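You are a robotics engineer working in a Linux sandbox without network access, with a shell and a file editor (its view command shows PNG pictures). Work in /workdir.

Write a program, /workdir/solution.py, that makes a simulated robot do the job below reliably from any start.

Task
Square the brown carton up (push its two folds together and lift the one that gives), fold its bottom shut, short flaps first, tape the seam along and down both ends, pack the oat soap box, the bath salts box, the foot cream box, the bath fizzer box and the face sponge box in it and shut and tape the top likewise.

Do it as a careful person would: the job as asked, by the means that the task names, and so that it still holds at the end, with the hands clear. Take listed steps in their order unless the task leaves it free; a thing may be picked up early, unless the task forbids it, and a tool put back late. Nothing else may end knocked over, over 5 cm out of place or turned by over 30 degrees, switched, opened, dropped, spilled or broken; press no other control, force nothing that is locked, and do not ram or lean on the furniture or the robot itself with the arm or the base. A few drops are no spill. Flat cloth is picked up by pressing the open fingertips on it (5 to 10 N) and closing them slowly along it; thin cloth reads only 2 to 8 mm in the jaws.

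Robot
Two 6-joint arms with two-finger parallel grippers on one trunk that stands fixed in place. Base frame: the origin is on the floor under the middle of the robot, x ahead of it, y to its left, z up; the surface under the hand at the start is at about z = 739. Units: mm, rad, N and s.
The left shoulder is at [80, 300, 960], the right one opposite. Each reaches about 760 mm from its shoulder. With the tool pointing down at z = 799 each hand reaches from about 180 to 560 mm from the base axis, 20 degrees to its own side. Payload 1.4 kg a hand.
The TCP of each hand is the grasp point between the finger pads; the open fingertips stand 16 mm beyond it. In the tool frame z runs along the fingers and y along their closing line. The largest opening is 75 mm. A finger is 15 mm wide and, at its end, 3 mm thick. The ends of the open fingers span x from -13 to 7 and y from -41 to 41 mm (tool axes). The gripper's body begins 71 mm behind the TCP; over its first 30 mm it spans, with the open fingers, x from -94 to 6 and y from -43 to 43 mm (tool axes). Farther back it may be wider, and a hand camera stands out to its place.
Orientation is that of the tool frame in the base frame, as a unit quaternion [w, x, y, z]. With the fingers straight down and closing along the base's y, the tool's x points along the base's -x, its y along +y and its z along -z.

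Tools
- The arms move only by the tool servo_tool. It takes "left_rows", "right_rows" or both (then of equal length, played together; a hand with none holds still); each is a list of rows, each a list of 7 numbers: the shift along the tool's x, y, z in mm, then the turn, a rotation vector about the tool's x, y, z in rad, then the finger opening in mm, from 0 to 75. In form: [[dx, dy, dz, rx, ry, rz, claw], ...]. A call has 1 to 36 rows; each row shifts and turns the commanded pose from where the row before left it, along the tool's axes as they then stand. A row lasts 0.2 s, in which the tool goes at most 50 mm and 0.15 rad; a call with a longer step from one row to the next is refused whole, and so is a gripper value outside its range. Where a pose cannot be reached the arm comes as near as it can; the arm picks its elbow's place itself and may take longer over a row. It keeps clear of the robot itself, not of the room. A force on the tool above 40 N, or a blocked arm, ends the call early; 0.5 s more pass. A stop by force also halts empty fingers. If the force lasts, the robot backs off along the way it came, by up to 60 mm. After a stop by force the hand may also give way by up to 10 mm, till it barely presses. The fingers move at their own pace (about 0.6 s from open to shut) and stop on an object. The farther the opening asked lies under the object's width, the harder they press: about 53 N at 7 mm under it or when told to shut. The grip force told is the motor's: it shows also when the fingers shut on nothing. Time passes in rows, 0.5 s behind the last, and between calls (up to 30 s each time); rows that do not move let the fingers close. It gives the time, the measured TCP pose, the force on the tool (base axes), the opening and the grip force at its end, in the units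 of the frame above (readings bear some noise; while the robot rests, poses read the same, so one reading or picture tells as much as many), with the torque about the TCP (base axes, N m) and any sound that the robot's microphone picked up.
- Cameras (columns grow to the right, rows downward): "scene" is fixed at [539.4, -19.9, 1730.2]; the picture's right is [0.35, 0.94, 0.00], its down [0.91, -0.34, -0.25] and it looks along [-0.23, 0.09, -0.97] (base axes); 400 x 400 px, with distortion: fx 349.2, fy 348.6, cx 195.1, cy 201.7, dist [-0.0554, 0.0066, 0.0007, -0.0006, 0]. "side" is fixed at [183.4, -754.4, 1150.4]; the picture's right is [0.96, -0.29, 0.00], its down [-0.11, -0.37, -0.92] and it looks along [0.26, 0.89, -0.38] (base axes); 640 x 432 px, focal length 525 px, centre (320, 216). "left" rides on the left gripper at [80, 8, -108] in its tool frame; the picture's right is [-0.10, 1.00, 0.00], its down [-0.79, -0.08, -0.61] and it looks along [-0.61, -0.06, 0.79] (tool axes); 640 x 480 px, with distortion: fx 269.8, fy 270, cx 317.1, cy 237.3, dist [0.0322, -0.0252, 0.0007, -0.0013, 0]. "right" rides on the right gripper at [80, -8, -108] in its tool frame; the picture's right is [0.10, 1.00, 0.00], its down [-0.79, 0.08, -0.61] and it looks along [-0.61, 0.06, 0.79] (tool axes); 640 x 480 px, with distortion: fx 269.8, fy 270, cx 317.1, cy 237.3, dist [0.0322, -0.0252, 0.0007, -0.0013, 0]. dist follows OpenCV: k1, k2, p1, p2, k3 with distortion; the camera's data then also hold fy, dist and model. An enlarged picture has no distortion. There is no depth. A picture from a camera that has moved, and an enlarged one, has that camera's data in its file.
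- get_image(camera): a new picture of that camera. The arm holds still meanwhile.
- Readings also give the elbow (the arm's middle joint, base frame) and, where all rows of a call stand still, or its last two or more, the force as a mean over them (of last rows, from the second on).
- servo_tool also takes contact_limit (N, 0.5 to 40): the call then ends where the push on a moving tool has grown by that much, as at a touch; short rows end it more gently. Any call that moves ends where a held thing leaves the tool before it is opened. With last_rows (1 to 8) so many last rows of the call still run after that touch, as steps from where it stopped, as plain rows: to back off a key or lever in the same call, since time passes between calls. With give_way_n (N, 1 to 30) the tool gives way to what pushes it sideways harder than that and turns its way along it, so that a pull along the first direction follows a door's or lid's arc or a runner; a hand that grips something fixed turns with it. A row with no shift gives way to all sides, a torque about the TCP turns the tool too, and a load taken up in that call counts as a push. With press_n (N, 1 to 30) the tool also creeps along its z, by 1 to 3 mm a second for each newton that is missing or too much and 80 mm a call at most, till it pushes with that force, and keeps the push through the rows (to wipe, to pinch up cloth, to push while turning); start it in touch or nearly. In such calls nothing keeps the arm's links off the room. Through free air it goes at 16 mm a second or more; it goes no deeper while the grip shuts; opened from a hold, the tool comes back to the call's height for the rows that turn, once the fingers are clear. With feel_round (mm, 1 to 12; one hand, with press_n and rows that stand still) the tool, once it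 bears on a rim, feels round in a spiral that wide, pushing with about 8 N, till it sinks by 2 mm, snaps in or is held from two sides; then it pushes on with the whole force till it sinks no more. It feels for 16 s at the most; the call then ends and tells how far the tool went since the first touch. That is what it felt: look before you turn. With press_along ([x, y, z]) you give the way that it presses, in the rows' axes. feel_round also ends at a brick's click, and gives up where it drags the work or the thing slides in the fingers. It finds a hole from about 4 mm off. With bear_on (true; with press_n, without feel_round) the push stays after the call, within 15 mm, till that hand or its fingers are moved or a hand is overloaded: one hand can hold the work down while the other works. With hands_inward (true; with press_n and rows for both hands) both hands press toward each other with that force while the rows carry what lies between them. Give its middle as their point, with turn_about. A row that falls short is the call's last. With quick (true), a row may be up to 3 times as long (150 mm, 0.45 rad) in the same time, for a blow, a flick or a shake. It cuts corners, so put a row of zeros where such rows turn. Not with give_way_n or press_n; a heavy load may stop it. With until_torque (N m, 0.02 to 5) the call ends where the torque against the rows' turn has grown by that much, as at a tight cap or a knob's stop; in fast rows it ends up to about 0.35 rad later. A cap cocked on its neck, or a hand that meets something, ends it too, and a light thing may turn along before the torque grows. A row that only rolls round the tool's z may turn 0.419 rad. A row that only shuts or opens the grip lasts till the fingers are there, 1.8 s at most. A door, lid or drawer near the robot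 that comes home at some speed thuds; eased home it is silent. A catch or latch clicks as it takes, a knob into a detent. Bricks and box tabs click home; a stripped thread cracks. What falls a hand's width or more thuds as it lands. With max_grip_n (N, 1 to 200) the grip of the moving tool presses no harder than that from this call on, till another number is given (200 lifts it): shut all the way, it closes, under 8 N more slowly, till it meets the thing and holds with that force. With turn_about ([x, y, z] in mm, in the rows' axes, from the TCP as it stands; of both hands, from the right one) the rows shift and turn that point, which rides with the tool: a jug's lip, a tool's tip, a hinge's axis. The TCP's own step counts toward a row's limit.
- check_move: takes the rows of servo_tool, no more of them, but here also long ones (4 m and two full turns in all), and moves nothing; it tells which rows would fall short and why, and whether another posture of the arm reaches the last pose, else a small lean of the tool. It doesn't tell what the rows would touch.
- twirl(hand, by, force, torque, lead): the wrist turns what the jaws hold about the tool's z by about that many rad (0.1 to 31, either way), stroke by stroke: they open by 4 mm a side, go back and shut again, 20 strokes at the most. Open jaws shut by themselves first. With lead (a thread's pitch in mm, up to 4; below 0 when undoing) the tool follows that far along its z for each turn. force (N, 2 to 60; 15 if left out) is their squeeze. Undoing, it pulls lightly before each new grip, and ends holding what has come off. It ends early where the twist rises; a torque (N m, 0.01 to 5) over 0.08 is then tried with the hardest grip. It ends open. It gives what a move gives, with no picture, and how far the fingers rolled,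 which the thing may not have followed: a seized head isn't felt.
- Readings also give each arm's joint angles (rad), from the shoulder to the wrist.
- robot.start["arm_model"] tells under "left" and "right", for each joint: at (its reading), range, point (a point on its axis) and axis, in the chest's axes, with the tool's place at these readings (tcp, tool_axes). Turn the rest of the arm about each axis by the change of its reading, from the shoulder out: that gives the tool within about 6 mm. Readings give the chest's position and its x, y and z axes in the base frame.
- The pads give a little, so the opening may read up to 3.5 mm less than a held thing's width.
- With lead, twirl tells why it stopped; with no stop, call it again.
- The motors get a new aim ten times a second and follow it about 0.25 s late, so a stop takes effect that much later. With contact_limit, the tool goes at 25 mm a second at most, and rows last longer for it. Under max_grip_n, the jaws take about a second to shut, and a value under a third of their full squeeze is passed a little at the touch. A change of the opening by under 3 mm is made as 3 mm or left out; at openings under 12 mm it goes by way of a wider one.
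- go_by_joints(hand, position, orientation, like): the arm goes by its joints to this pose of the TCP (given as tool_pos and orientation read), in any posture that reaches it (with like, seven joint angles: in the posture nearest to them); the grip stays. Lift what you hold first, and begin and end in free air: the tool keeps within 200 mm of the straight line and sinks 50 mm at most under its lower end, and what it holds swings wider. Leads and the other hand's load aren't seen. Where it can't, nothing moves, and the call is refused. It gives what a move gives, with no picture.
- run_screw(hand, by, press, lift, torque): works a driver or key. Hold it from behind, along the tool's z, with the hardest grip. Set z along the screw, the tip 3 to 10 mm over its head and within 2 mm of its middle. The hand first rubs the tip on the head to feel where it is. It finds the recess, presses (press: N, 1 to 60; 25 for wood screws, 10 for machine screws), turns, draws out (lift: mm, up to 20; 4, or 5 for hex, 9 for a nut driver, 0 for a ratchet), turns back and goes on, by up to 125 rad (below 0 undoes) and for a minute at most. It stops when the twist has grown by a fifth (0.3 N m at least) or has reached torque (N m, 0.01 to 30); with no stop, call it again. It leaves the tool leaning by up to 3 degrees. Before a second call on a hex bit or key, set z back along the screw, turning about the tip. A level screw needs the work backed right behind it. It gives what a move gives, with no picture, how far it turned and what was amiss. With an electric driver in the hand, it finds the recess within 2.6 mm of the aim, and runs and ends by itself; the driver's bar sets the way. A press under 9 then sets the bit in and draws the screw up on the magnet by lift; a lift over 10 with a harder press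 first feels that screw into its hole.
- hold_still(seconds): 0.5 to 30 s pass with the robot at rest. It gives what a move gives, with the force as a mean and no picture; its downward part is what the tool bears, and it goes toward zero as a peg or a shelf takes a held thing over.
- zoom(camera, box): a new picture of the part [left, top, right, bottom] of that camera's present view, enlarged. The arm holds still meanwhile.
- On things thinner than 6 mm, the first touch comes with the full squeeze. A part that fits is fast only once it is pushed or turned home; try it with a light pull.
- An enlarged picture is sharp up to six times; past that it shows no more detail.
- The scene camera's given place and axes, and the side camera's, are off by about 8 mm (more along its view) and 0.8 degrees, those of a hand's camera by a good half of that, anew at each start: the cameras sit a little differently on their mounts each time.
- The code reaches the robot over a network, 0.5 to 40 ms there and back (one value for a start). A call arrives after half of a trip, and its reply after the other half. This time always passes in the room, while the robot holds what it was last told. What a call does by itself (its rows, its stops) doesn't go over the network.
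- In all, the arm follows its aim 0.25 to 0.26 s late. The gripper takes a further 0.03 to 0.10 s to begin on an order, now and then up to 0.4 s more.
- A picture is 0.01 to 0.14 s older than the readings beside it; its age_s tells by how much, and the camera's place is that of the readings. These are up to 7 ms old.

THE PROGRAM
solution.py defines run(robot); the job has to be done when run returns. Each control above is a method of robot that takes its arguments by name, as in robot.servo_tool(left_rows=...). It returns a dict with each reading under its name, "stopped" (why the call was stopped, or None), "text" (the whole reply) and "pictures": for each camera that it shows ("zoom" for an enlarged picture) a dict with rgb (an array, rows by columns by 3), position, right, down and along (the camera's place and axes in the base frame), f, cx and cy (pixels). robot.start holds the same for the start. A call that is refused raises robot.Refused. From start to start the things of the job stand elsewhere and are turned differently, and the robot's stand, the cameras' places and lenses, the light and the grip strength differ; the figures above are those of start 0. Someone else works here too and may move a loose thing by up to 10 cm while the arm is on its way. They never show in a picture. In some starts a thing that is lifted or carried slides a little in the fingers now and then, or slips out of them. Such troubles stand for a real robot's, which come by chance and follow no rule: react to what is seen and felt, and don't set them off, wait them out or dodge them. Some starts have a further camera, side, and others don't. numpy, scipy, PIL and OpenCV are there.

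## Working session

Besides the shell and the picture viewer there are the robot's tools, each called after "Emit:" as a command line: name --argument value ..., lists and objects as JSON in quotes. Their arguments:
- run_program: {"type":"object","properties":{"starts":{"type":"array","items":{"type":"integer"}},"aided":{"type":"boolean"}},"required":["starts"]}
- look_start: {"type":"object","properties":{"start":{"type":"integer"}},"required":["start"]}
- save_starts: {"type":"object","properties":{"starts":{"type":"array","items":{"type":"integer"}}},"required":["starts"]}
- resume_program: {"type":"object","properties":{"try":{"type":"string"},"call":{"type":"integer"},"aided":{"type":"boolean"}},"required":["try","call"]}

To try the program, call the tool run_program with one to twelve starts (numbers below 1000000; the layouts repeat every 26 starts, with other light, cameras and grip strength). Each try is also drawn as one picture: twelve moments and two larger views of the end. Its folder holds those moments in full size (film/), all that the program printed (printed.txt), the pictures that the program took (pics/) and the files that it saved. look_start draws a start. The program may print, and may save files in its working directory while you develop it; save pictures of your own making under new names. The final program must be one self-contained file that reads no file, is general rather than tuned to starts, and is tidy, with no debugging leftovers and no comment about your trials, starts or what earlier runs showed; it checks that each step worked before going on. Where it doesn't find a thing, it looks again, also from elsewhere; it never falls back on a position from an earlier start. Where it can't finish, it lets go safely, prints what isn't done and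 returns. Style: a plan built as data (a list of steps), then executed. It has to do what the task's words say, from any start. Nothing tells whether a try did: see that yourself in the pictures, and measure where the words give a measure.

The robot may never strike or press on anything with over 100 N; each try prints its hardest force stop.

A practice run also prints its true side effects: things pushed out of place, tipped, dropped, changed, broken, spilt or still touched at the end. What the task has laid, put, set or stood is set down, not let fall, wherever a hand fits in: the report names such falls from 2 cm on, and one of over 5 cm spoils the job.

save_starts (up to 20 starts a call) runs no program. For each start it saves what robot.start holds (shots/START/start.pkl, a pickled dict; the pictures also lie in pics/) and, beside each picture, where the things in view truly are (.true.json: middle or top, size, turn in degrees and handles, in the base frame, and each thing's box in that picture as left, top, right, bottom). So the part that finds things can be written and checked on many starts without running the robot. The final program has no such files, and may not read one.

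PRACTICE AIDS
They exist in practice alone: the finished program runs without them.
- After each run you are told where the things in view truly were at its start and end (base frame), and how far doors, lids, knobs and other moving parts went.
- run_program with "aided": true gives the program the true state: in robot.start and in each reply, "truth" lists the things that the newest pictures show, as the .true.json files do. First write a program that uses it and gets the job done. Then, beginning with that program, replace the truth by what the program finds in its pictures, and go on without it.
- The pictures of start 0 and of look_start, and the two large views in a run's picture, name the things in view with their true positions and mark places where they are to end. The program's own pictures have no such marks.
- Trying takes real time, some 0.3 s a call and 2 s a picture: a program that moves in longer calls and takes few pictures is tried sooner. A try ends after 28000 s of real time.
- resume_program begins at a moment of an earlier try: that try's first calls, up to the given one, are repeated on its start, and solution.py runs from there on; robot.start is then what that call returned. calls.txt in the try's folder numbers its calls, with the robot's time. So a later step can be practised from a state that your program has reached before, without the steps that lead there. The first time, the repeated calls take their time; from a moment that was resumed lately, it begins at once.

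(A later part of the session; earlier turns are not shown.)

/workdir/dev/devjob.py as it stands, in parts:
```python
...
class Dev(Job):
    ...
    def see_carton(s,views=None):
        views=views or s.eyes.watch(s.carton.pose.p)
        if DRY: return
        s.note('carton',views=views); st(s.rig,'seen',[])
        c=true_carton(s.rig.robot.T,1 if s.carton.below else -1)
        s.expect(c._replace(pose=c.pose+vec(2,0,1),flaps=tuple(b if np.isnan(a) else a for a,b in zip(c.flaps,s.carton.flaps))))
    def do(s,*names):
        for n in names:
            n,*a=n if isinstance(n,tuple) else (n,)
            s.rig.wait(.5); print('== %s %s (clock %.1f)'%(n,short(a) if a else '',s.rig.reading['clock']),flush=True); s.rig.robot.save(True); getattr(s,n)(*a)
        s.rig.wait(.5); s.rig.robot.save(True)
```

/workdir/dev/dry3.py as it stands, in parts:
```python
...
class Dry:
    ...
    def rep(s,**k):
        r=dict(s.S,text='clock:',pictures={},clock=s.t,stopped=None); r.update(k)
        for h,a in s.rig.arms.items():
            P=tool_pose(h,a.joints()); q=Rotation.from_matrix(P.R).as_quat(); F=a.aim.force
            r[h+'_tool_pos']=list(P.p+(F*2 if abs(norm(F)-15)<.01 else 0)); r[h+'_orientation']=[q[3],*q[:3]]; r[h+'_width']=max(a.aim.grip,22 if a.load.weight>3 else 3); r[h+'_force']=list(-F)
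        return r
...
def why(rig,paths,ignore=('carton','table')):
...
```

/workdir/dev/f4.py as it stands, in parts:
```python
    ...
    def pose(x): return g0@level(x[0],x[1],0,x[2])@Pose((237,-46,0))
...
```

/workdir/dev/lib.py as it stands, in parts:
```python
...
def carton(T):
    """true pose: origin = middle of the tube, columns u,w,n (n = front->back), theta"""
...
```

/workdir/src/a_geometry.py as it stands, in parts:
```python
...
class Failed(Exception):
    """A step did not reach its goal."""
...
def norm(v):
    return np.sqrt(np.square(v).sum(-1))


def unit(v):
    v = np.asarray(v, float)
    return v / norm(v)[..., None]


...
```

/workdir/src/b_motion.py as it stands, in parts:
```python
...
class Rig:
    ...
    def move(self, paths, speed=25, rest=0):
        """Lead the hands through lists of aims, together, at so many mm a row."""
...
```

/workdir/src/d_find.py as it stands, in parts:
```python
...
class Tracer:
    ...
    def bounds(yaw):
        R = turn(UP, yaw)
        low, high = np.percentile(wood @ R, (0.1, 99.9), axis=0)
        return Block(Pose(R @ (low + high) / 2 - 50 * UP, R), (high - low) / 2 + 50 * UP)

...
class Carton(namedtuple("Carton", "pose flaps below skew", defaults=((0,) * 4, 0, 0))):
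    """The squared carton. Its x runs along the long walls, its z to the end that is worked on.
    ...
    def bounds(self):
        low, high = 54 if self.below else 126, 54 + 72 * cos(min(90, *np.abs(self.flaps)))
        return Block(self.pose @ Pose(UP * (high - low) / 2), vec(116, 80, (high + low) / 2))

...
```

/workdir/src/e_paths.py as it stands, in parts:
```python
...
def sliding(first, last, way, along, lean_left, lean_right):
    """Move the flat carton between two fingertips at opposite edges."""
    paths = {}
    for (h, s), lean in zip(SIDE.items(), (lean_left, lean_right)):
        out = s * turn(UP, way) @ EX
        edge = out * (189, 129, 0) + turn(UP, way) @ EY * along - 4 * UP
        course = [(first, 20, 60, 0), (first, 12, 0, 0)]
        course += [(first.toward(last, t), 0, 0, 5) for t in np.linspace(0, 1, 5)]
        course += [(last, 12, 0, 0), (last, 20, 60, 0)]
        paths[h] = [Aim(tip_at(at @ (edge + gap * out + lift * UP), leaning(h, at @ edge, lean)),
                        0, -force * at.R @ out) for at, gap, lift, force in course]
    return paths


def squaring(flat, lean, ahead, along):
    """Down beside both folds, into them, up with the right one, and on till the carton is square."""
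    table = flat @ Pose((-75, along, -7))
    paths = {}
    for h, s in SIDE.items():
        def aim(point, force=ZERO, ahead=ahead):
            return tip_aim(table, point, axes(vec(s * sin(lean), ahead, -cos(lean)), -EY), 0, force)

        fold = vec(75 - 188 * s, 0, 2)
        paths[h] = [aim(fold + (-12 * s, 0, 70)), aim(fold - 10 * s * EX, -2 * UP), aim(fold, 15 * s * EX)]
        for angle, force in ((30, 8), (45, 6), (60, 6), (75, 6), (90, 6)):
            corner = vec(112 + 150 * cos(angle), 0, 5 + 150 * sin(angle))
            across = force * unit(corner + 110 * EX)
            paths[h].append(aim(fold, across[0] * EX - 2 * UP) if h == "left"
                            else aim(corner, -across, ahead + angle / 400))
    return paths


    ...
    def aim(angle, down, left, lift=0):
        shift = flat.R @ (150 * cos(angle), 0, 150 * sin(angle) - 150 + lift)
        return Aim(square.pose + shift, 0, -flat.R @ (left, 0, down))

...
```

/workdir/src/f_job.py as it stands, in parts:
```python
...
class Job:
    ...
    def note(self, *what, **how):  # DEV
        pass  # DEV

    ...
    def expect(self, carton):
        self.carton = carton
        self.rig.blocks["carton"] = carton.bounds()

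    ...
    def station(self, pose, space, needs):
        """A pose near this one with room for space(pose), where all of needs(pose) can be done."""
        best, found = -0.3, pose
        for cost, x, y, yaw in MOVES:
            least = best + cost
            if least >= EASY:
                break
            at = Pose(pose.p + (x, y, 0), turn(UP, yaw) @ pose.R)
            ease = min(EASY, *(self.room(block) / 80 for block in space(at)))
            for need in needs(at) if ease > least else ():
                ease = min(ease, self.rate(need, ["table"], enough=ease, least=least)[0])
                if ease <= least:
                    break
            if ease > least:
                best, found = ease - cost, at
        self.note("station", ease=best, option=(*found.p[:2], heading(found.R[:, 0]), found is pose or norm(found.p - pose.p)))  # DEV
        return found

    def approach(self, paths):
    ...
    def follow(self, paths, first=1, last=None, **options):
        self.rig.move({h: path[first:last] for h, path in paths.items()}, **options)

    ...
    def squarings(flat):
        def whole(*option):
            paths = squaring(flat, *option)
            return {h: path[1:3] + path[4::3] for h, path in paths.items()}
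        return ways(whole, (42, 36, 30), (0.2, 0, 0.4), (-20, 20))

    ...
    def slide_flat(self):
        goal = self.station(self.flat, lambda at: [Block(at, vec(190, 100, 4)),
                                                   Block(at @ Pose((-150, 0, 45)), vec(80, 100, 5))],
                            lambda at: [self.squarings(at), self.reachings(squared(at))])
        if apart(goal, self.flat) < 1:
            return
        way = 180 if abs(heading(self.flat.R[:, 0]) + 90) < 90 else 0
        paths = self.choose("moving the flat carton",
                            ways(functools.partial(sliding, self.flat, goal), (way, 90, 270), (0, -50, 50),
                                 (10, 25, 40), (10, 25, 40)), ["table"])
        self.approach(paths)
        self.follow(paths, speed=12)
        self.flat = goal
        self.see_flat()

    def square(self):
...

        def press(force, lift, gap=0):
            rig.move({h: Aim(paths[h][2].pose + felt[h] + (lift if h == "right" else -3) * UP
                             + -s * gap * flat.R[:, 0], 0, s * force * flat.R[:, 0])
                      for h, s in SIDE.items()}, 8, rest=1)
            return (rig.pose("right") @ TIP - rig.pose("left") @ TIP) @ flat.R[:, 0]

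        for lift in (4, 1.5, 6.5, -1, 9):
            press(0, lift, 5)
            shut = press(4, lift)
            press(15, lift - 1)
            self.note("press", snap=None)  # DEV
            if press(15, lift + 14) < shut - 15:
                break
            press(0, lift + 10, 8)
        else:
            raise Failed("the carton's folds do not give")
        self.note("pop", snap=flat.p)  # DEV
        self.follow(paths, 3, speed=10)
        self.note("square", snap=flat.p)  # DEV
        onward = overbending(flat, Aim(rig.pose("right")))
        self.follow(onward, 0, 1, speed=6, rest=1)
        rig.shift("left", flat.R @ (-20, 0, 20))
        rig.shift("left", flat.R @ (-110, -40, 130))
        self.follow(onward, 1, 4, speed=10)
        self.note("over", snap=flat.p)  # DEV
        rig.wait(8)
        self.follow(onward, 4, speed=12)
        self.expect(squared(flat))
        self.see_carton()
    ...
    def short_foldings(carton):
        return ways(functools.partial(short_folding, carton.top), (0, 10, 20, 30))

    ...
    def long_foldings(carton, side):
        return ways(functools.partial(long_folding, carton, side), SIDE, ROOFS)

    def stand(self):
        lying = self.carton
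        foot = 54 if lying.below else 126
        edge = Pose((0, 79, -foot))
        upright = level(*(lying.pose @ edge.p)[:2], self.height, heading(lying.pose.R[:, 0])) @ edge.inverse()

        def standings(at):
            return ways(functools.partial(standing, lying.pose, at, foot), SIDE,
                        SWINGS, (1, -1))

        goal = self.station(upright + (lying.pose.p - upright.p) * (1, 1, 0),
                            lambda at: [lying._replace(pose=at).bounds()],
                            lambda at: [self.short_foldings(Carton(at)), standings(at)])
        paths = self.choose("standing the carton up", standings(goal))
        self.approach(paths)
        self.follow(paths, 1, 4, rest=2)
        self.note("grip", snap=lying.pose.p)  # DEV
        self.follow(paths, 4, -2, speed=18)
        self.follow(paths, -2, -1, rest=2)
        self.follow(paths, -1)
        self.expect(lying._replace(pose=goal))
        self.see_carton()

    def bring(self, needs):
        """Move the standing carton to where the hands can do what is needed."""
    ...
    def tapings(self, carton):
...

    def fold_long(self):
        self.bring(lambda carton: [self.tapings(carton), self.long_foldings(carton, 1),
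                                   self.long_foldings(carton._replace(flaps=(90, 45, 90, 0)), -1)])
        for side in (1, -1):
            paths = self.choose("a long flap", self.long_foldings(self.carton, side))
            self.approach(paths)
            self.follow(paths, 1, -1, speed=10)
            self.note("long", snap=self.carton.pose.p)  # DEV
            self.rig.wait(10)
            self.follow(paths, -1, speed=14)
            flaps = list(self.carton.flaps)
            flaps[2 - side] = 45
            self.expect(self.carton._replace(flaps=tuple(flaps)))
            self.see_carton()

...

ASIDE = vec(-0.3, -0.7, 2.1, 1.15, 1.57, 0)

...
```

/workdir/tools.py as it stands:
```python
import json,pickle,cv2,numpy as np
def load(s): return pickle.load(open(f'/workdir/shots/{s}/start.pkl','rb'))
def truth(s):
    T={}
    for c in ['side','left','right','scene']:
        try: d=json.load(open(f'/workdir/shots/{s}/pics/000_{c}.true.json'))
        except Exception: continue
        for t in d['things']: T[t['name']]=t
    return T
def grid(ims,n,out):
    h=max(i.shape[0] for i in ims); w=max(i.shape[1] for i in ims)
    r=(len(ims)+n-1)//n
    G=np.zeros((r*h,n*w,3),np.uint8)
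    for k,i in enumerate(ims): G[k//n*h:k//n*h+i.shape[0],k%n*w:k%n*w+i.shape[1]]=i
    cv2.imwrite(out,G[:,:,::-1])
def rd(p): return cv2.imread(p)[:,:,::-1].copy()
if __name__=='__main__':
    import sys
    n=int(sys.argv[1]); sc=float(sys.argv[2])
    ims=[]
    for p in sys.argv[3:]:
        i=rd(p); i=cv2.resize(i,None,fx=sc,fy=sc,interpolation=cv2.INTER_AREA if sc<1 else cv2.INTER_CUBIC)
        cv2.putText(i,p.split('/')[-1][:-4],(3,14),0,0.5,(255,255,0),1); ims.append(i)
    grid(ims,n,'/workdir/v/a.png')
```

```bash
cd /workdir && python3 - <<'E'
s=open('src/f_job.py').read()
s=s.replace("ASIDE = vec(-0.3, -0.7, 2.1, 1.15, 1.57, 0)","ASIDE = vec(-0.3, -0.6, 2.1, 1.1, 1.57, 0)")
s=s.replace('''        goal = self.station(upright + (lying.pose.p - upright.p) * (1, 1, 0),
                            lambda at: [lying._replace(pose=at).bounds()],
                            lambda at: [self.short_foldings(Carton(at)), standings(at)])
''','''        for later in (self.closings, lambda carton: []):
            goal, ease = self.station(upright + (lying.pose.p - upright.p) * (1, 1, 0),
                                      lambda at: [lying._replace(pose=at).bounds()],
                                      lambda at: [self.short_foldings(Carton(at)), *later(Carton(at)), standings(at)])
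            if ease > 0.08:
                break
''')
s=s.replace("        return found\n","        return found, best\n").replace("        goal = self.station(","        goal, _ = self.station(")
s=s.replace('''    def fold_long(self):
        self.bring(lambda carton: [self.tapings(carton), self.long_foldings(carton, 1),
                                   self.long_foldings(carton._replace(flaps=(90, 45, 90, 0)), -1)])
''','''    def closings(self, carton):
        return [self.tapings(carton), self.long_foldings(carton, 1),
                self.long_foldings(carton._replace(flaps=(90, 45, 90, 0)), -1)]

    def fold_long(self):
        self.bring(self.closings)
''')
open('src/f_job.py','w').write(s)
E
export OMP_NUM_THREADS=1; python3 dev/dry3.py 4 slide_flat square stand fold_short fold_long turn_gun tape tape2 | grep -v ==
cat > solution.py <<'E'
import sys; sys.path.insert(0,'/workdir/dev')
from devjob import *
def run(robot): Dev(robot).do('survey','slide_flat','square','stand','fold_short')
E
```

```text
##### 4
  station 0.16 (416 -179 -101 0) cpu0
  moving the flat carton 0.67 (180 0 25 10) cpu0
  touch  (30 0.2 -20) cpu0
  station 0.14 (430 -105 103 0) cpu1
  standing the carton up 0.24 (left 60 1) cpu1
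  station 0.24 (430 -105 103 0) cpu2
  the short flaps 0.24 (30) cpu2
  station 0.25 (430 -105 103 0) cpu2
  a long flap 0.64 (left ([-0.1  0.9 -0.5] 65.1)) cpu2
  a long flap 0.46 (left ([ 0.2 -0.8 -0.5] 63.9)) cpu2
  turn gun 0.44 (50 0) cpu3
```

Emit:
run_program --starts '[4]' --aided true

```text
start 4: the program crashed; ended at 183 s after 100 calls; force stops 0; side effects: none; picture: runs/058_start4/film.png
truly, at the start (base frame, mm): brown carton middle [420.0, -104.0, 738.0], turned -93.0 degrees; oat soap box middle [530.0, 124.0, 759.0], turned 3.0 degrees; brown carton inside top [375.0, -101.0, 815.0], turned -93.0 degrees; bath salts box middle [524.0, 213.0, 762.0], turned 8.0 degrees; foot cream box middle [625.0, 177.0, 759.0], turned -83.0 degrees; bath fizzer box middle [709.0, 139.0, 763.0], turned -89.0 degrees; face sponge box middle [699.0, 228.0, 758.0], turned -80.0 degrees; brown carton left bottom flap middle [337.0, -64.0, 745.0], turned to 0.0 degrees (shut 90.0, open 0.0); brown carton front bottom flap middle [331.0, -99.0, 738.0], turned to 0.0 degrees (shut 90.0, open 0.0); brown carton left wall middle [422.0, -69.0, 745.0], turned to 2.0 degrees (shut 90.0, open 0.0); brown carton back bottom flap middle [322.0, -248.0, 747.0], turned to 0.0 degrees (shut 90.0, open 0.0); brown carton back wall middle [411.0, -254.0, 747.0], turned to 178.0 degrees (shut 90.0, open 0.0); brown carton right bottom flap middle [324.0, -283.0, 741.0], turned to -0.0 degrees (shut 90.0, open 0.0); brown carton left top flap middle [507.0, -74.0, 745.0], turned to 0.0 degrees (shut 90.0, open 0.0); brown carton front top flap middle [508.0, -109.0, 738.0], turned to 0.0 degrees (shut 90.0, open 0.0); brown carton right wall middle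 [409.0, -289.0, 741.0], turned to 2.0 degrees (shut 90.0, open 0.0)
truly, at the end (base frame, mm): brown carton middle [426.0, -87.0, 738.0], turned -97.0 degrees; oat soap box middle [530.0, 124.0, 759.0], turned 3.0 degrees; brown carton inside top [382.0, -82.0, 815.0], turned -97.0 degrees; bath salts box middle [524.0, 213.0, 762.0], turned 8.0 degrees; foot cream box middle [625.0, 177.0, 759.0], turned -83.0 degrees; bath fizzer box middle [709.0, 139.0, 763.0], turned -89.0 degrees; face sponge box middle [699.0, 228.0, 758.0], turned -80.0 degrees; brown carton left bottom flap middle [346.0, -42.0, 745.0], turned to 0.0 degrees (shut 90.0, open 0.0); brown carton back bottom flap middle [320.0, -226.0, 747.0], turned to 0.1 degrees (shut 90.0, open 0.0); brown carton right bottom flap middle [320.0, -261.0, 741.0], turned to -0.0 degrees (shut 90.0, open 0.0); brown carton front bottom flap middle [338.0, -77.0, 738.0], turned to 0.0 degrees (shut 90.0, open 0.0); brown carton left wall middle [430.0, -52.0, 745.0], turned to 2.0 degrees (shut 90.0, open 0.0); brown carton back wall middle [408.0, -236.0, 747.0], turned to 178.0 degrees (shut 90.0, open 0.0); brown carton right wall middle [404.0, -271.0, 741.0], turned to 2.0 degrees (shut 90.0, open 0.0); brown carton left top flap middle [514.0, -62.0, 745.0], turned to 0.0 degrees (shut 90.0, open 0.0); brown carton back top flap middle [497.0, -247.0, 747.0], turned to 0.1 degrees (shut 90.0, open 0.0)
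truly, parts that move: brown carton left bottom flap turns from 90 (shut) to 0 (open) degrees: 0 at the start, 0 to 0 on the way, 0 at the end; brown carton front bottom flap turns from 90 (shut) to 0 (open) degrees: 0 at the start, 0 to 0 on the way, 0 at the end; brown carton left wall turns from 90 (shut) to 0 (open) degrees: 2 at the start, 2 to 7.4 on the way, 2 at the end; brown carton back bottom flap turns from 90 (shut) to 0 (open) degrees: 0 at the start, 0 to 0.1 on the way, 0.1 at the end; brown carton back wall turns from 90 (shut) to 0 (open) degrees: 178 at the start, 172.6 to 178 on the way, 178 at the end; brown carton right bottom flap turns from 90 (shut) to 0 (open) degrees: -0 at the start, -0 to -0 on the way, -0 at the end; brown carton left top flap turns from 90 (shut) to 0 (open) degrees: 0 at the start, 0 to 0 on the way, 0 at the end; brown carton front top flap turns from 90 (shut) to 0 (open) degrees: 0 at the start, 0 to 0.1 on the way, 0.1 at the end
== survey  (clock 1.1)
== slide_flat  (clock 94.0)
  station 0.16 (417 -178 -102 0) 
  moving the flat carton 0.70 (180 0 25 10) 
== square  (clock 114.2)
  touch  (42 0.2 -20) 
#51 touch L e[-3  5 -1] F[-1  2  4] w0 R e[ 0 -3 -1] F[ 0 -1  3] w0 c[ 419 -154  743] az82 w0 th2.0 
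#55 press L e[ 0 -7  6] F[-1 13  1] w0 R e[-3  8  5] F[ -2 -12   1] w0 c[ 420 -154  743] az82 w0 th2.3 
#61 press L e[ 0 -8  7] F[ 1 13  1] w0 R e[-1  7  7] F[ -3 -13   2] w0 c[ 420 -155  743] az82 w0 th2.0 
#67 press L e[-1 -7  6] F[ 2 13  3] w0 R e[-3  8  4] F[ -2 -13   0] w0 c[ 418 -154  743] az81 w0 th2.1 
#73 press L e[-1 -8  6] F[ 2 12  1] w0 R e[-2  7  5] F[ -2 -12  -1] w0 c[ 418 -155  743] az82 w0 th2.0 
#79 press L e[-21 -46  32] F[-2  0  1] w0 R e[-15  55  29] F[ 0 -1  0] w0 c[ 417 -163  743] az83 w0 th2.0 
#81 pop L e[-21 -47  33] F[0 0 0] w0 R e[-17  57  28] F[ 0  0 -1] w0 c[ 417 -163  743] az83 w0 th2.0 
#84 square L e[-10 -16   6] F[0 0 1] w0 R e[-13  11  -4] F[1 0 0] w0 c[ 417 -163  743] az83 w0 th2.0 
#90 over L e[-3  1 -3] F[ 0  1 -1] w0 R e[-28 -12 -29] F[ 0 -1  1] w0 c[ 417 -162  743] az83 w0 th2.0 
seen c[ 417 -162  743] az83 w0 th2.0 
== stand  (clock 183.4)
  station -0.30 (419 -162 83.2 True) 
  station -0.30 (419 -162 83.2 True) 
  standing the carton up -0.15 None 
Traceback (most recent call last):
  File "solution.py", line 3, in run
    def run(robot): Dev(robot).do('survey','slide_flat','square','stand','fold_short')
                    ~~~~~~~~~~~~~^^^^^^^^^^^^^^^^^^^^^^^^^^^^^^^^^^^^^^^^^^^^^^^^^^^^^
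  File "/workdir/dev/devjob.py", line 33, in do
    s.rig.wait(.5); print('== %s %s (clock %.1f)'%(n,short(a) if a else '',s.rig.reading['clock']),flush=True); s.rig.robot.save(True); getattr(s,n)(*a)
                                                                                                                                        ~~~~~~~~~~~~^^^^
  File "/workdir/src/f_job.py", line 235, in stand
    paths = self.choose("standing the carton up", standings(goal))
  File "/workdir/src/f_job.py", line 98, in choose
    raise Failed("the arms have no room for " + purpose)
a_geometry.Failed: the arms have no room for standing the carton up
```

```bash
cd /workdir && grep -n "def touch" -A8 dev/lib.py; for r in 011 012 013; do echo $r; grep -v '^ ' runs/${r}_start4/printed.txt | head -9 | cut -c1-140; done; tail -n +5 runs/012_start4/solution.py; grep -n hold runs/058_start4/calls.txt | head
```

```text
98:def touch(b,h,p,R,F=4,g=0):
99-    b.move(**{h:[tip(p+UP*25,R,g)]}); b.move(**{h:loaded(h,tip(p,R,g),-UP*F)},v=8,still=1); return tp(b,h)
100-def carton(T):
101-    """true pose: origin = middle of the tube, columns u,w,n (n = front->back), theta"""
102-    th=90
103-    for k in ('left wall','right wall'):
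104-        if k in T: th=T[k]['now']
105-    if 'back wall' in T: th=180-T['back wall']['now']
106-    t=np.radians(th); e=vec(np.cos(t),0,np.sin(t)); m=vec(-e[2],0,e[0]); A=vec(-110,0,2); B=vec(110,0,2); X=vec(1,0,0); Y=vec(0,1,0)
011
[ 449.3 -196.3  748.9]
[ 273.8 -173.1  746.4]
t L e[ 2 -5 20] F[0 2 7] w0 R e[ 8  6 25] F[ 1  0 10] w0 c[ 420 -104  738] y-93 t0 kb0 fb0 lb0 kt0 ft0 rt0 kw178 lw2 rw2
push L e[-31   6   1] F[-5  2  5] w0 R e[ 8  6 25] F[ 0 -1 10] w0 c[ 421 -104  738] y-93 t0 kb0 fb0 lb0 rb0 kt0 ft0 rt0 kw178 rw2
10 L e[-30   4  -8] F[-3 -1  0] w0 R e[ 8  6 25] F[ 1 -2 12] w0 c[ 421 -104  738] y-94 t0 kb0 fb0 lb0 rb0 kt0 ft0 rt0 kw178 rw2
25 L e[-26   9 -17] F[-2  0 -1] w0 R e[10  7 25] F[ 0 -1 11] w0 c[ 429 -101  738] y-97 t0 kb-2 fb0 lb0 rb0 kt0 ft0 rt0 kw178 rw2
45 L e[-28  13 -19] F[-3  2 -2] w0 R e[12  7 25] F[ 0  0 12] w0 c[ 435 -100  740] y-100 t1 kb-8 fb0 lb0 rb0 kt-1 ft1 rt1 kw178 rw2
70 L e[-2 -2  2] F[ 0 -2  0] w0 R e[12  7 25] F[1 0 9] w0 c[ 436 -100  738] y-100 t0 kb0 fb0 lb0 rb0 kt-1 ft1 rt1 kw178 rw2
free L e[-1  1 -3] F[ 1 -2  0] w0 R e[12  7 25] F[ 0 -2 10] w0 kb0 fb0 lb0 rb0 kt-1 ft1 rt1 kw178 lw2 rw2
012
{'left': np.float64(5.570880195647874), 'right': np.float64(1.8643893772732554)}
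(0, 3, 2.0, 2.2, 1.8) (0, 4.2, 2.0, 2.0, 3.6) (3, 4.2, 2.0, 5.5, 6.3) (15, 3, 2.1, 6.5, 7.7) (15, 18, 6.9, 6.5, 20.6) end L e[  7  41 -29] F
013
pop L e[  8  41 -30] F[ 0 13  1] w0 R e[ 11 -48 -25] F[ -2 -12   0] w0 c[ 421 -102  738] y-94 t0 kb0 fb0 lb0 rb0 lt0 rt0 kw173 lw6 rw6
15 L e[  5  26 -17] F[0 9 1] w0 R e[  7 -32 -15] F[-1 -8  0] w0 c[ 421 -102  743] y-94 t3 kb0 fb0 lb0 rb0 lt0 rt0 kw171 lw8 rw8
30 L e[  4  21 -12] F[1 6 0] w0 R e[  8 -31 -12] F[  2 -10   0] w0 c[423 -99 753] y-94 t8 kb0 fb0 lb0 rb0 lt0 rt0 kw171 lw8 rw8
45 L e[ 3 16 -7] F[1 8 3] w0 R e[ 16 -38  -8] F[ 0 -9  2] w0 c[425 -95 762] y-93 t12 kb0 fb0 lb0 rb0 lt0 rt0 kw171 lw8 rw8
60 L e[ 3 17 -8] F[0 4 0] w0 R e[  7 -15  -6] F[ 0 -3  1] w0 c[428 -99 738] y-97 t0 kb0 fb0 lb0 rb0 lt0 rt0 kw123 lw56 rw56
75 L e[ 3 16 -7] F[1 4 0] w0 R e[ 7 -8  1] F[ 0 -3  2] w0 c[ 427 -100  739] y-98 t0 kb0 fb0 lb0 rb0 lt0 rt0 kw105 lw74 rw74
90 L e[ 2 13 -6] F[ 0  3 -1] w0 R e[ 5 -2  4] F[ 1 -2  3] w0 c[ 425 -104  740] y-99 t1 kb0 fb0 lb0 rb0 lt0 rt0 kw87 lw92 rw92
free L e[ 1  7 -3] F[0 2 0] w0 R e[-1  0  0] F[-1  2  0] w0 c[ 426 -109  739] y-98 t0 kb0 fb0 lb0 rb0 kt0 lt0 kw147 lw33 rw33
free L e[-1 -1 -3] F[ 3  0 -1] w0 R e[-1  1  0] F[-1  1  0] w0 c[ 424 -110  738] y-98 t0 kb0 fb0 lb0 rb0 ft0 lt0 kw147 lw32 rw32
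    c=vec(420,-104,736); a=np.radians(-93); u=vec(np.cos(a),np.sin(a),0); w=np.cross(UP,u); c=c-w*20
    RL=frame(u*.9-UP+0.2*w,-w); RR=frame(-u*.9-UP+0.2*w,-w)
    b.goto('right',*tip(c+u*275+UP*80,RR)); b.goto('left',*tip(c-u*125+UP*80,RL))
    z0={'left':touch(b,'left',c-u*128,RL,3)[2]-736,'right':touch(b,'right',c+u*278,RR,3)[2]-736}; print(z0)
    ang=lambda:b.T.get('left wall',b.T.get('right wall',{'now':180-b.T.get('back wall',{'now':178})['now']}))['now']
    def push(F,zl,zr,gap=0):
        b.move(left=loaded('left',tip(c-u*(113+gap)+UP*(zl+z0['left']),RL,0),u*F),right=loaded('right',tip(c+u*(263+gap)+UP*(zr+z0['right']),RR,0),-u*F),v=10,w=0.05,still=1)
        print((F,zr,ang(),ht('left'),ht('right')),end=' ')
        return ang()>4
    def look(): b.zoom('left',[266,150,374,231]); b.zoom('right',[266,150,374,231]); b.img('scene')
    ht=lambda h:round(float(tp(b,h)[2]-736-z0[h]),1)
    for zr in (3,5,7):
        push(0,-3,zr,8); e=zr-ht('right'); push(0,-3,zr+e,4); push(3,-3,zr+e); look()
        if push(15,-3,zr) or push(15,-3,zr+15) or push(22,-3,zr+15) or push(28,-3,zr+15) or push(35,-3,zr+15): break
        b.st(zr); look(); push(10,-3,zr); 
        if 'brown carton' in b.T: c[:2]=(b.T['brown carton']['centre']-w*20)[:2]
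    b.st('end'); b.img('side')
1:1 1.1 s hold_still
39:39 94.0 s hold_still
48:48 114.2 s hold_still
93:93 174.1 s hold_still
100:100 183.4 s hold_still
```

```bash
cd /workdir
python3 - <<'E'
s=open('src/f_job.py').read()
a=s.index('        def press(force, lift, gap=0):'); b=s.index('        self.note("pop"')
s=s[:a]+'''        def press(force, lift, gap=0):
            way = unit(flat.R @ (374, 0, lift))
            rig.move({"left": Aim(paths["left"][2].pose + (felt["left"] - 3 * UP - gap * way), 0, force * way),
                      "right": Aim(paths["right"][2].pose + (felt["right"] + (374 + gap) * way - flat.R[:, 0] * 374),
                                   0, -force * way)}, 8, rest=1)
            return norm(rig.pose("right") @ TIP - rig.pose("left") @ TIP)

        for lean in (30, 42):  # DEV
            press(0, 8, 8)  # DEV
            paths = squaring(flat, lean, *option[1:])  # DEV
            self.follow(paths, 1, 2, speed=10, rest=2)  # DEV
            felt = {h: (rig.pose(h).p - paths[h][1].pose.p) * UP for h in SIDE}  # DEV
            for lift in (-2, 1, 4, 7):  # DEV
                press(0, lift, 5), press(4, lift), press(15, lift - 1), press(15, lift + 14)  # DEV
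                self.note((lean, lift), snap=None)  # DEV
                press(10, lift + 2), press(0, lift, 5)  # DEV
        lift = 3
        press(0, lift, 5)
        press(4, lift)
        shut = press(15, lift - 1)
        press(15, 18)
        for force in (15, 18, 21, 24, 27, 30):
            if press(force, 65) < shut - 20:
                break
            self.note(force, snap=None)  # DEV
        else:
            raise Failed("the carton's folds do not give")
'''+s[b:]
s=s.replace("self.follow(paths, 3, speed=10)","self.follow(paths, 5, speed=10)").replace("(0.2, 0, 0.4), (-20, 20))","(0.2, 0, 0.4), (0, -20, 20))")
open('src/f_job.py','w').write(s)
E
cat > go.sh <<'E'
cat > /workdir/solution.py <<F
import sys; sys.path.insert(0,'/workdir/dev')
from devjob import *
def run(robot):
    try: Dev(robot).do($1)
    except Failed as e: print('FAILED',e)
F
E
sh go.sh "'square','stand','fold_short'"
```

```text
(no output)
```

Emit:
resume_program --try "058_start4" --call 48 --aided true

```text
start 4: the program ran to its end; ended at 255 s after 113 calls; force stops 0; side effects: none; picture: runs/059_start4/film.png
truly, at the start (base frame, mm): brown carton middle [420.0, -104.0, 738.0], turned -93.0 degrees; oat soap box middle [530.0, 124.0, 759.0], turned 3.0 degrees; brown carton inside top [375.0, -101.0, 815.0], turned -93.0 degrees; bath salts box middle [524.0, 213.0, 762.0], turned 8.0 degrees; foot cream box middle [625.0, 177.0, 759.0], turned -83.0 degrees; bath fizzer box middle [709.0, 139.0, 763.0], turned -89.0 degrees; face sponge box middle [699.0, 228.0, 758.0], turned -80.0 degrees; brown carton left bottom flap middle [337.0, -64.0, 745.0], turned to 0.0 degrees (shut 90.0, open 0.0); brown carton front bottom flap middle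 [331.0, -99.0, 738.0], turned to 0.0 degrees (shut 90.0, open 0.0); brown carton left wall middle [422.0, -69.0, 745.0], turned to 2.0 degrees (shut 90.0, open 0.0); brown carton back bottom flap middle [322.0, -248.0, 747.0], turned to 0.0 degrees (shut 90.0, open 0.0); brown carton back wall middle [411.0, -254.0, 747.0], turned to 178.0 degrees (shut 90.0, open 0.0); brown carton right bottom flap middle [324.0, -283.0, 741.0], turned to -0.0 degrees (shut 90.0, open 0.0); brown carton left top flap middle [507.0, -74.0, 745.0], turned to 0.0 degrees (shut 90.0, open 0.0); brown carton front top flap middle [508.0, -109.0, 738.0], turned to 0.0 degrees (shut 90.0, open 0.0); brown carton right wall middle [409.0, -289.0, 741.0], turned to 2.0 degrees (shut 90.0, open 0.0)
truly, at the end (base frame, mm): brown carton middle [565.0, 32.0, 749.0], turned -119.0 degrees; oat soap box middle [596.0, 171.0, 759.0], turned -28.0 degrees; brown carton inside top [524.0, 47.0, 827.0], turned -119.0 degrees; bath salts box middle [527.0, 227.0, 762.0], turned 16.0 degrees; foot cream box middle [661.0, 188.0, 759.0], turned -84.0 degrees; bath fizzer box middle [710.0, 138.0, 763.0], turned -88.0 degrees; face sponge box middle [700.0, 228.0, 758.0], turned -81.0 degrees; brown carton back bottom flap middle [419.0, -51.0, 803.0], turned to -0.1 degrees (shut 90.0, open 0.0); brown carton left bottom flap middle [509.0, 107.0, 789.0], turned to 0.6 degrees (shut 90.0, open 0.0); brown carton right bottom flap middle [403.0, -86.0, 766.0], turned to 1.2 degrees (shut 90.0, open 0.0); brown carton front bottom flap middle [487.0, 75.0, 752.0], turned to 0.8 degrees (shut 90.0, open 0.0); brown carton back wall middle [497.0, -93.0, 801.0], turned to 156.3 degrees (shut 90.0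, open 0.0); brown carton right wall middle [477.0, -127.0, 763.0], turned to 23.7 degrees (shut 90.0, open 0.0); red tape gun middle [360.0, -545.0, 772.0], turned -18.0 degrees; brown carton left wall middle [584.0, 66.0, 787.0], turned to 23.7 degrees (shut 90.0, open 0.0); tape tray middle [360.0, -544.0, 743.0], turned -110.0 degrees
truly, parts that move: brown carton left bottom flap turns from 90 (shut) to 0 (open) degrees: 0 at the start, 0 to 1.4 on the way, 0.6 at the end; brown carton front bottom flap turns from 90 (shut) to 0 (open) degrees: 0 at the start, 0 to 1.1 on the way, 0.8 at the end; brown carton left wall turns from 90 (shut) to 0 (open) degrees: 2 at the start, 2 to 49.1 on the way, 23.7 at the end; brown carton back bottom flap turns from 90 (shut) to 0 (open) degrees: 0 at the start, -0.1 to 0 on the way, -0.1 at the end; brown carton back wall turns from 90 (shut) to 0 (open) degrees: 178 at the start, 130.9 to 178 on the way, 156.3 at the end; brown carton right bottom flap turns from 90 (shut) to 0 (open) degrees: -0 at the start, -0.1 to 3.3 on the way, 1.2 at the end; brown carton left top flap turns from 90 (shut) to 0 (open) degrees: 0 at the start, 0 to 0 on the way, -0 at the end; brown carton front top flap turns from 90 (shut) to 0 (open) degrees: 0 at the start, 0 to 0 on the way, 0 at the end
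== square  (clock 115.2)
  touch  (42 0.2 -20) 
#4 touch L e[-3  6 -2] F[-2  2  4] w0 R e[-1 -2  0] F[-1 -1  4] w0 c[ 419 -154  743] az82 w0 th2.0 
#11 (30, -2) L e[ 1 -9  8] F[ 2 13 -1] w0 R e[-3  8  0] F[ -1 -14  -1] w0 c[ 421 -155  748] az82 w0 th2.0 
#18 (30, 1) L e[ 0 -8  6] F[ 0 13 -1] w0 R e[-4  8  1] F[ -1 -13  -1] w0 c[ 420 -155  749] az82 w0 th2.0 
#25 (30, 4) L e[ 1 -9  5] F[ 2 14  0] w0 R e[-5  6 -1] F[ -2 -13  -1] w0 c[ 420 -156  749] az82 w0 th2.0 
#32 (30, 7) L e[ 1 -9  6] F[ 2 13  1] w0 R e[-4  7 -1] F[ -2 -14  -1] w0 c[ 420 -156  749] az82 w0 th6.5 
#41 (42, -2) L e[-1 -8  7] F[ 1 14  0] w0 R e[-2  8  1] F[ -2 -14  -1] w0 c[ 421 -155  749] az82 w0 th2.0 
#48 (42, 1) L e[-1 -8  7] F[ 2 12  0] w0 R e[-3  7  0] F[ -2 -13   0] w0 c[ 422 -155  749] az81 w0 th2.0 
#55 (42, 4) L e[-1 -7  5] F[ 1 12 -1] w0 R e[-4  7  1] F[ -2 -13   0] w0 c[ 421 -155  750] az81 w0 th2.0 
#62 (42, 7) L e[-3 -8  7] F[ 1 13  0] w0 R e[-3  7  0] F[ -2 -12   0] w0 c[ 421 -155  749] az82 w0 th6.9 
#70 15 L e[ 0 -8  8] F[ 2 12 -3] w0 R e[-5  6 -1] F[ -1 -13   1] w0 c[ 422 -153  772] az81 w0 th2.0 
#72 18 L e[ 1 -9  8] F[ 2 16 -3] w0 R e[-5  7  0] F[ -2 -16   2] w0 c[ 422 -153  773] az81 w0 th2.0 
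#74 21 L e[  1 -10   9] F[ 4 18 -4] w0 R e[-6  8  2] F[ -3 -18   3] w0 c[ 422 -153  773] az81 w0 th2.0 
#76 24 L e[  1 -11   9] F[ 3 21 -4] w0 R e[-5  9  1] F[ -2 -22   4] w0 c[ 423 -153  773] az81 w0 th2.0 
#78 27 L e[  1 -12   9] F[ 4 24 -5] w0 R e[-6 10  1] F[ -4 -24   4] w0 c[ 422 -153  773] az81 w0 th2.0 
#80 pop L e[  3 -17  16] F[ 6 26  0] w0 R e[-6 30 28] F[ -4 -24  15] w0 c[ 423 -145  791] az80 w0 th40.4 fb1
#83 square L e[-7 -6 -1] F[0 1 0] w0 R e[-13   8  -7] F[ 3 -2  0] w0 c[472 -98 861] az84 w-6 th48.5 rb3
#89 over L e[-3  0 -2] F[0 0 0] w0 R e[-31 -17 -32] F[-2 -2  1] w0 c[528 -11 804] az58 w-2 th49.1 lb1 rb2
seen c[531 -31 775] az61 w-1 th23.7 rb1
== stand  (clock 225.9)
  station 0.09 (413 -70.6 109 126) 
  standing the carton up 0.34 (left 48 1) 
#102 grip L e[-2  3 -3] F[ 1  0 -1] w0 c[531 -31 775] az60 w-1 th23.7 rb1
seen c[531 -31 775] az61 w-1 th23.7 rb1
== fold_short  (clock 255.4)
  station -0.30 (533 -30.6 61.1 True) 
  the short flaps -0.15 None 
FAILED the arms have no room for the short flaps
```

```bash
cd /workdir
python3 - <<'E'
s=open('src/f_job.py').read()
a=s.index('        self.follow(paths, 1, 2, speed=10, rest=2)\n        felt'); b=s.index('        self.note("square"')
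s=s[:a]+'''        self.follow(paths, 1, 2, speed=10, rest=2)
        felt = {h: (rig.pose(h).p - paths[h][1].pose.p) * UP for h in SIDE}
        paths = {h: [aim._replace(pose=aim.pose + felt[h]) for aim in path] for h, path in paths.items()}
        self.note("touch", option=option)  # DEV

        def go(k, lift, force=1):
            left, right = paths["left"][k], paths["right"][k]
            rig.move({"left": left, "right": Aim(right.pose + lift * UP, 0, force * right.force)}, 8, rest=1)
            return norm(rig.pose("right") @ TIP - rig.pose("left") @ TIP)

        lift = 5.5
        for _ in range(6):
            go(1, lift, 0)
            lag = lift + (paths["right"][1].pose @ TIP - rig.pose("right") @ TIP)[2]
            go(1, lift + lag, 0)
            if go(2, lift + lag) < 366 or (shut := go(3, lift)) < 335:
                self.note("slipped", option=lift, snap=None)  # DEV
                go(1, 20, 0)
                lift -= 2.5
                continue
            self.follow(paths, 4, 6, speed=8)
            self.note("open", option=(lift, lag, shut, go(6, 0)), snap=None)  # DEV
            if go(6, 0) < shut - 8:
                break
            go(3, lift)
            lift += 1.5
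        else:
            go(1, 20, 0)
            raise Failed("the carton's folds do not give")
        self.follow(paths, 7, speed=10)
'''+s[b:]
s=s.replace("path[1:3] + path[4::3]","path[1:3] + path[6::3]")
open('src/f_job.py','w').write(s)
s=open('src/e_paths.py').read()
a=s.index('        fold = vec(75'); b=s.index('    return paths',a)
s=s[:a]+'''        fold, down = vec(75 - 188 * s, 0, 2), -UP * (h == "left")
        paths[h] = [aim(fold + (-12 * s, 0, 70)), aim(fold - 10 * s * EX, -2 * UP),
                    aim(fold, 4 * s * EX + 2 * down), aim(fold, 17 * s * EX + 3 * down)]
        for angle, force in ((10, 17), (22, 17), (35, 17), (50, 11), (70, 8), (90, 7)):
            corner = vec(112 + 150 * cos(angle), 0, 4 + 150 * sin(angle))
            across = force * unit(corner + 110 * EX)
            paths[h].append(aim(fold, across[0] * EX + 2 * down) if h == "left"
                            else aim(corner, -across, ahead + angle / 400))
'''+s[b:]
open('src/e_paths.py','w').write(s)
s=open('dev/devjob.py').read()
s=s.replace("        s.expect(c._replace(","        if abs(c.skew)>12: raise Failed('dev: not square')\n        s.expect(c._replace(")
open('dev/devjob.py','w').write(s)
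s=open('dev/dry3.py').read()
s=s.replace("list(P.p+(F*2 if abs(norm(F)-15)<.01 else 0))","list(P.p)")
open('dev/dry3.py','w').write(s)
E
python3 dev/dry3.py 4 square
```

```text
##### 4
== square  (clock 0.5)
  touch  (36 0.2 0) cpu0
  open  (5.5 1.14e-13 376 359) cpu0
```

Emit:
resume_program --try "058_start4" --call 48 --aided true

```text
start 4: the program ran to its end; ended at 253 s after 71 calls; force stops 0; side effects: none; picture: runs/060_start4/film.png
truly, at the start (base frame, mm): brown carton middle [420.0, -104.0, 738.0], turned -93.0 degrees; oat soap box middle [530.0, 124.0, 759.0], turned 3.0 degrees; brown carton inside top [375.0, -101.0, 815.0], turned -93.0 degrees; bath salts box middle [524.0, 213.0, 762.0], turned 8.0 degrees; foot cream box middle [625.0, 177.0, 759.0], turned -83.0 degrees; bath fizzer box middle [709.0, 139.0, 763.0], turned -89.0 degrees; face sponge box middle [699.0, 228.0, 758.0], turned -80.0 degrees; brown carton left bottom flap middle [337.0, -64.0, 745.0], turned to 0.0 degrees (shut 90.0, open 0.0); brown carton front bottom flap middle [331.0, -99.0, 738.0], turned to 0.0 degrees (shut 90.0, open 0.0); brown carton left wall middle [422.0, -69.0, 745.0], turned to 2.0 degrees (shut 90.0, open 0.0); brown carton back bottom flap middle [322.0, -248.0, 747.0], turned to 0.0 degrees (shut 90.0, open 0.0); brown carton back wall middle [411.0, -254.0, 747.0], turned to 178.0 degrees (shut 90.0, open 0.0); brown carton right bottom flap middle [324.0, -283.0, 741.0], turned to -0.0 degrees (shut 90.0, open 0.0); brown carton left top flap middle [507.0, -74.0, 745.0], turned to 0.0 degrees (shut 90.0, open 0.0); brown carton front top flap middle [508.0, -109.0, 738.0], turned to 0.0 degrees (shut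 90.0, open 0.0); brown carton right wall middle [409.0, -289.0, 741.0], turned to 2.0 degrees (shut 90.0, open 0.0)
truly, at the end (base frame, mm): brown carton middle [315.0, -82.0, 863.0], turned -78.0 degrees; oat soap box middle [530.0, 124.0, 759.0], turned 3.0 degrees; brown carton inside top [390.0, -66.0, 908.0], turned -78.0 degrees; bath salts box middle [524.0, 213.0, 762.0], turned 8.0 degrees; foot cream box middle [625.0, 177.0, 759.0], turned -83.0 degrees; bath fizzer box middle [709.0, 139.0, 763.0], turned -89.0 degrees; face sponge box middle [699.0, 228.0, 758.0], turned -80.0 degrees; brown carton front bottom flap middle [315.0, -82.0, 952.0], turned to 0.1 degrees (shut 90.0, open 0.0); brown carton left bottom flap middle [374.0, 4.0, 912.0], turned to 86.8 degrees (shut 90.0, open 0.0); brown carton left wall middle [367.0, 42.0, 863.0], turned to 88.5 degrees (shut 90.0, open 0.0); brown carton right bottom flap middle [407.0, -139.0, 911.0], turned to 87.9 degrees (shut 90.0, open 0.0); brown carton back bottom flap middle [466.0, -53.0, 952.0], turned to -0.8 degrees (shut 90.0, open 0.0); brown carton right wall middle [414.0, -177.0, 863.0], turned to 88.5 degrees (shut 90.0, open 0.0); brown carton left top flap middle [367.0, 42.0, 778.0], turned to 0.0 degrees (shut 90.0, open 0.0); brown carton back wall middle [466.0, -53.0, 863.0], turned to 91.5 degrees (shut 90.0, open 0.0); brown carton front top flap middle [316.0, -82.0, 774.0], turned to 1.9 degrees (shut 90.0, open 0.0)
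truly, parts that move: brown carton left bottom flap turns from 90 (shut) to 0 (open) degrees: 0 at the start, 0 to 144.4 on the way, 86.8 at the end; brown carton front bottom flap turns from 90 (shut) to 0 (open) degrees: 0 at the start, 0 to 0.1 on the way, 0.1 at the end; brown carton left wall turns from 90 (shut) to 0 (open) degrees: 2 at the start, 2 to 135 on the way, 88.5 at the end; brown carton back bottom flap turns from 90 (shut) to 0 (open) degrees: 0 at the start, -12.7 to 0.3 on the way, -0.8 at the end; brown carton back wall turns from 90 (shut) to 0 (open) degrees: 178 at the start, 45 to 178 on the way, 91.5 at the end; brown carton right bottom flap turns from 90 (shut) to 0 (open) degrees: -0 at the start, -0 to 145.3 on the way, 87.9 at the end; brown carton left top flap turns from 90 (shut) to 0 (open) degrees: 0 at the start, 0 to 0 on the way, 0 at the end; brown carton front top flap turns from 90 (shut) to 0 (open) degrees: 0 at the start, 0 to 1.9 on the way, 1.9 at the end
== square  (clock 115.2)
  touch  (42 0.2 -20) 
  slipped  5.5 
#7 slipped L e[-4 -4  2] F[0 0 0] w0 R e[-5 13  7] F[-2  1  1] w0 c[ 419 -155  743] az82 w0 th2.0 
  open  (3 -2.25 361 361) 
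#15 open L e[-4 -3  1] F[ 1 16  2] w0 R e[ 4 -8 -6] F[ -1 -18   4] w0 c[ 425 -146  782] az83 w0 th2.0 
  open  (4.5 -0.25 361 338) 
#24 open L e[-3 -5  2] F[ 0 14  0] w0 R e[-2 21 15] F[ -3 -13   9] w0 c[ 420 -132  792] az81 w0 th43.5 
#27 square L e[-2 -2  1] F[0 2 1] w0 R e[-9 11  0] F[ 2 -3  2] w0 c[428 -77 817] az80 w0 th93.4 
#33 over L e[-3  2 -4] F[0 0 0] w0 R e[-9  2  2] F[-2 -3  8] w0 c[440 -19 793] az80 w0 th135.0 
seen c[433 -68 815] az80 w0 th91.7 
== stand  (clock 182.2)
  station 0.08 (405 -68.1 104 30) 
  standing the carton up 0.18 (left 48 1) 
#46 grip L e[ 1 -2 10] F[0 0 1] w2 c[430 -69 823] az78 w-5 th89.1 kb-13
seen c[396 -66 863] az104 w-89 th87.7 
== fold_short  (clock 212.6)
  station 0.25 (398 -66.5 104 0) 
  the short flaps 0.36 (20) 
#60 in L e[-4  5 -3] F[ 3 -5  6] w0 R e[ 1 -7 -2] F[-2  4  4] w0 c[391 -67 863] az101 w-90 th88.5 lb144 rb145
seen c[390 -68 863] az102 w-89 th88.5 lb87 rb88 ft2
```

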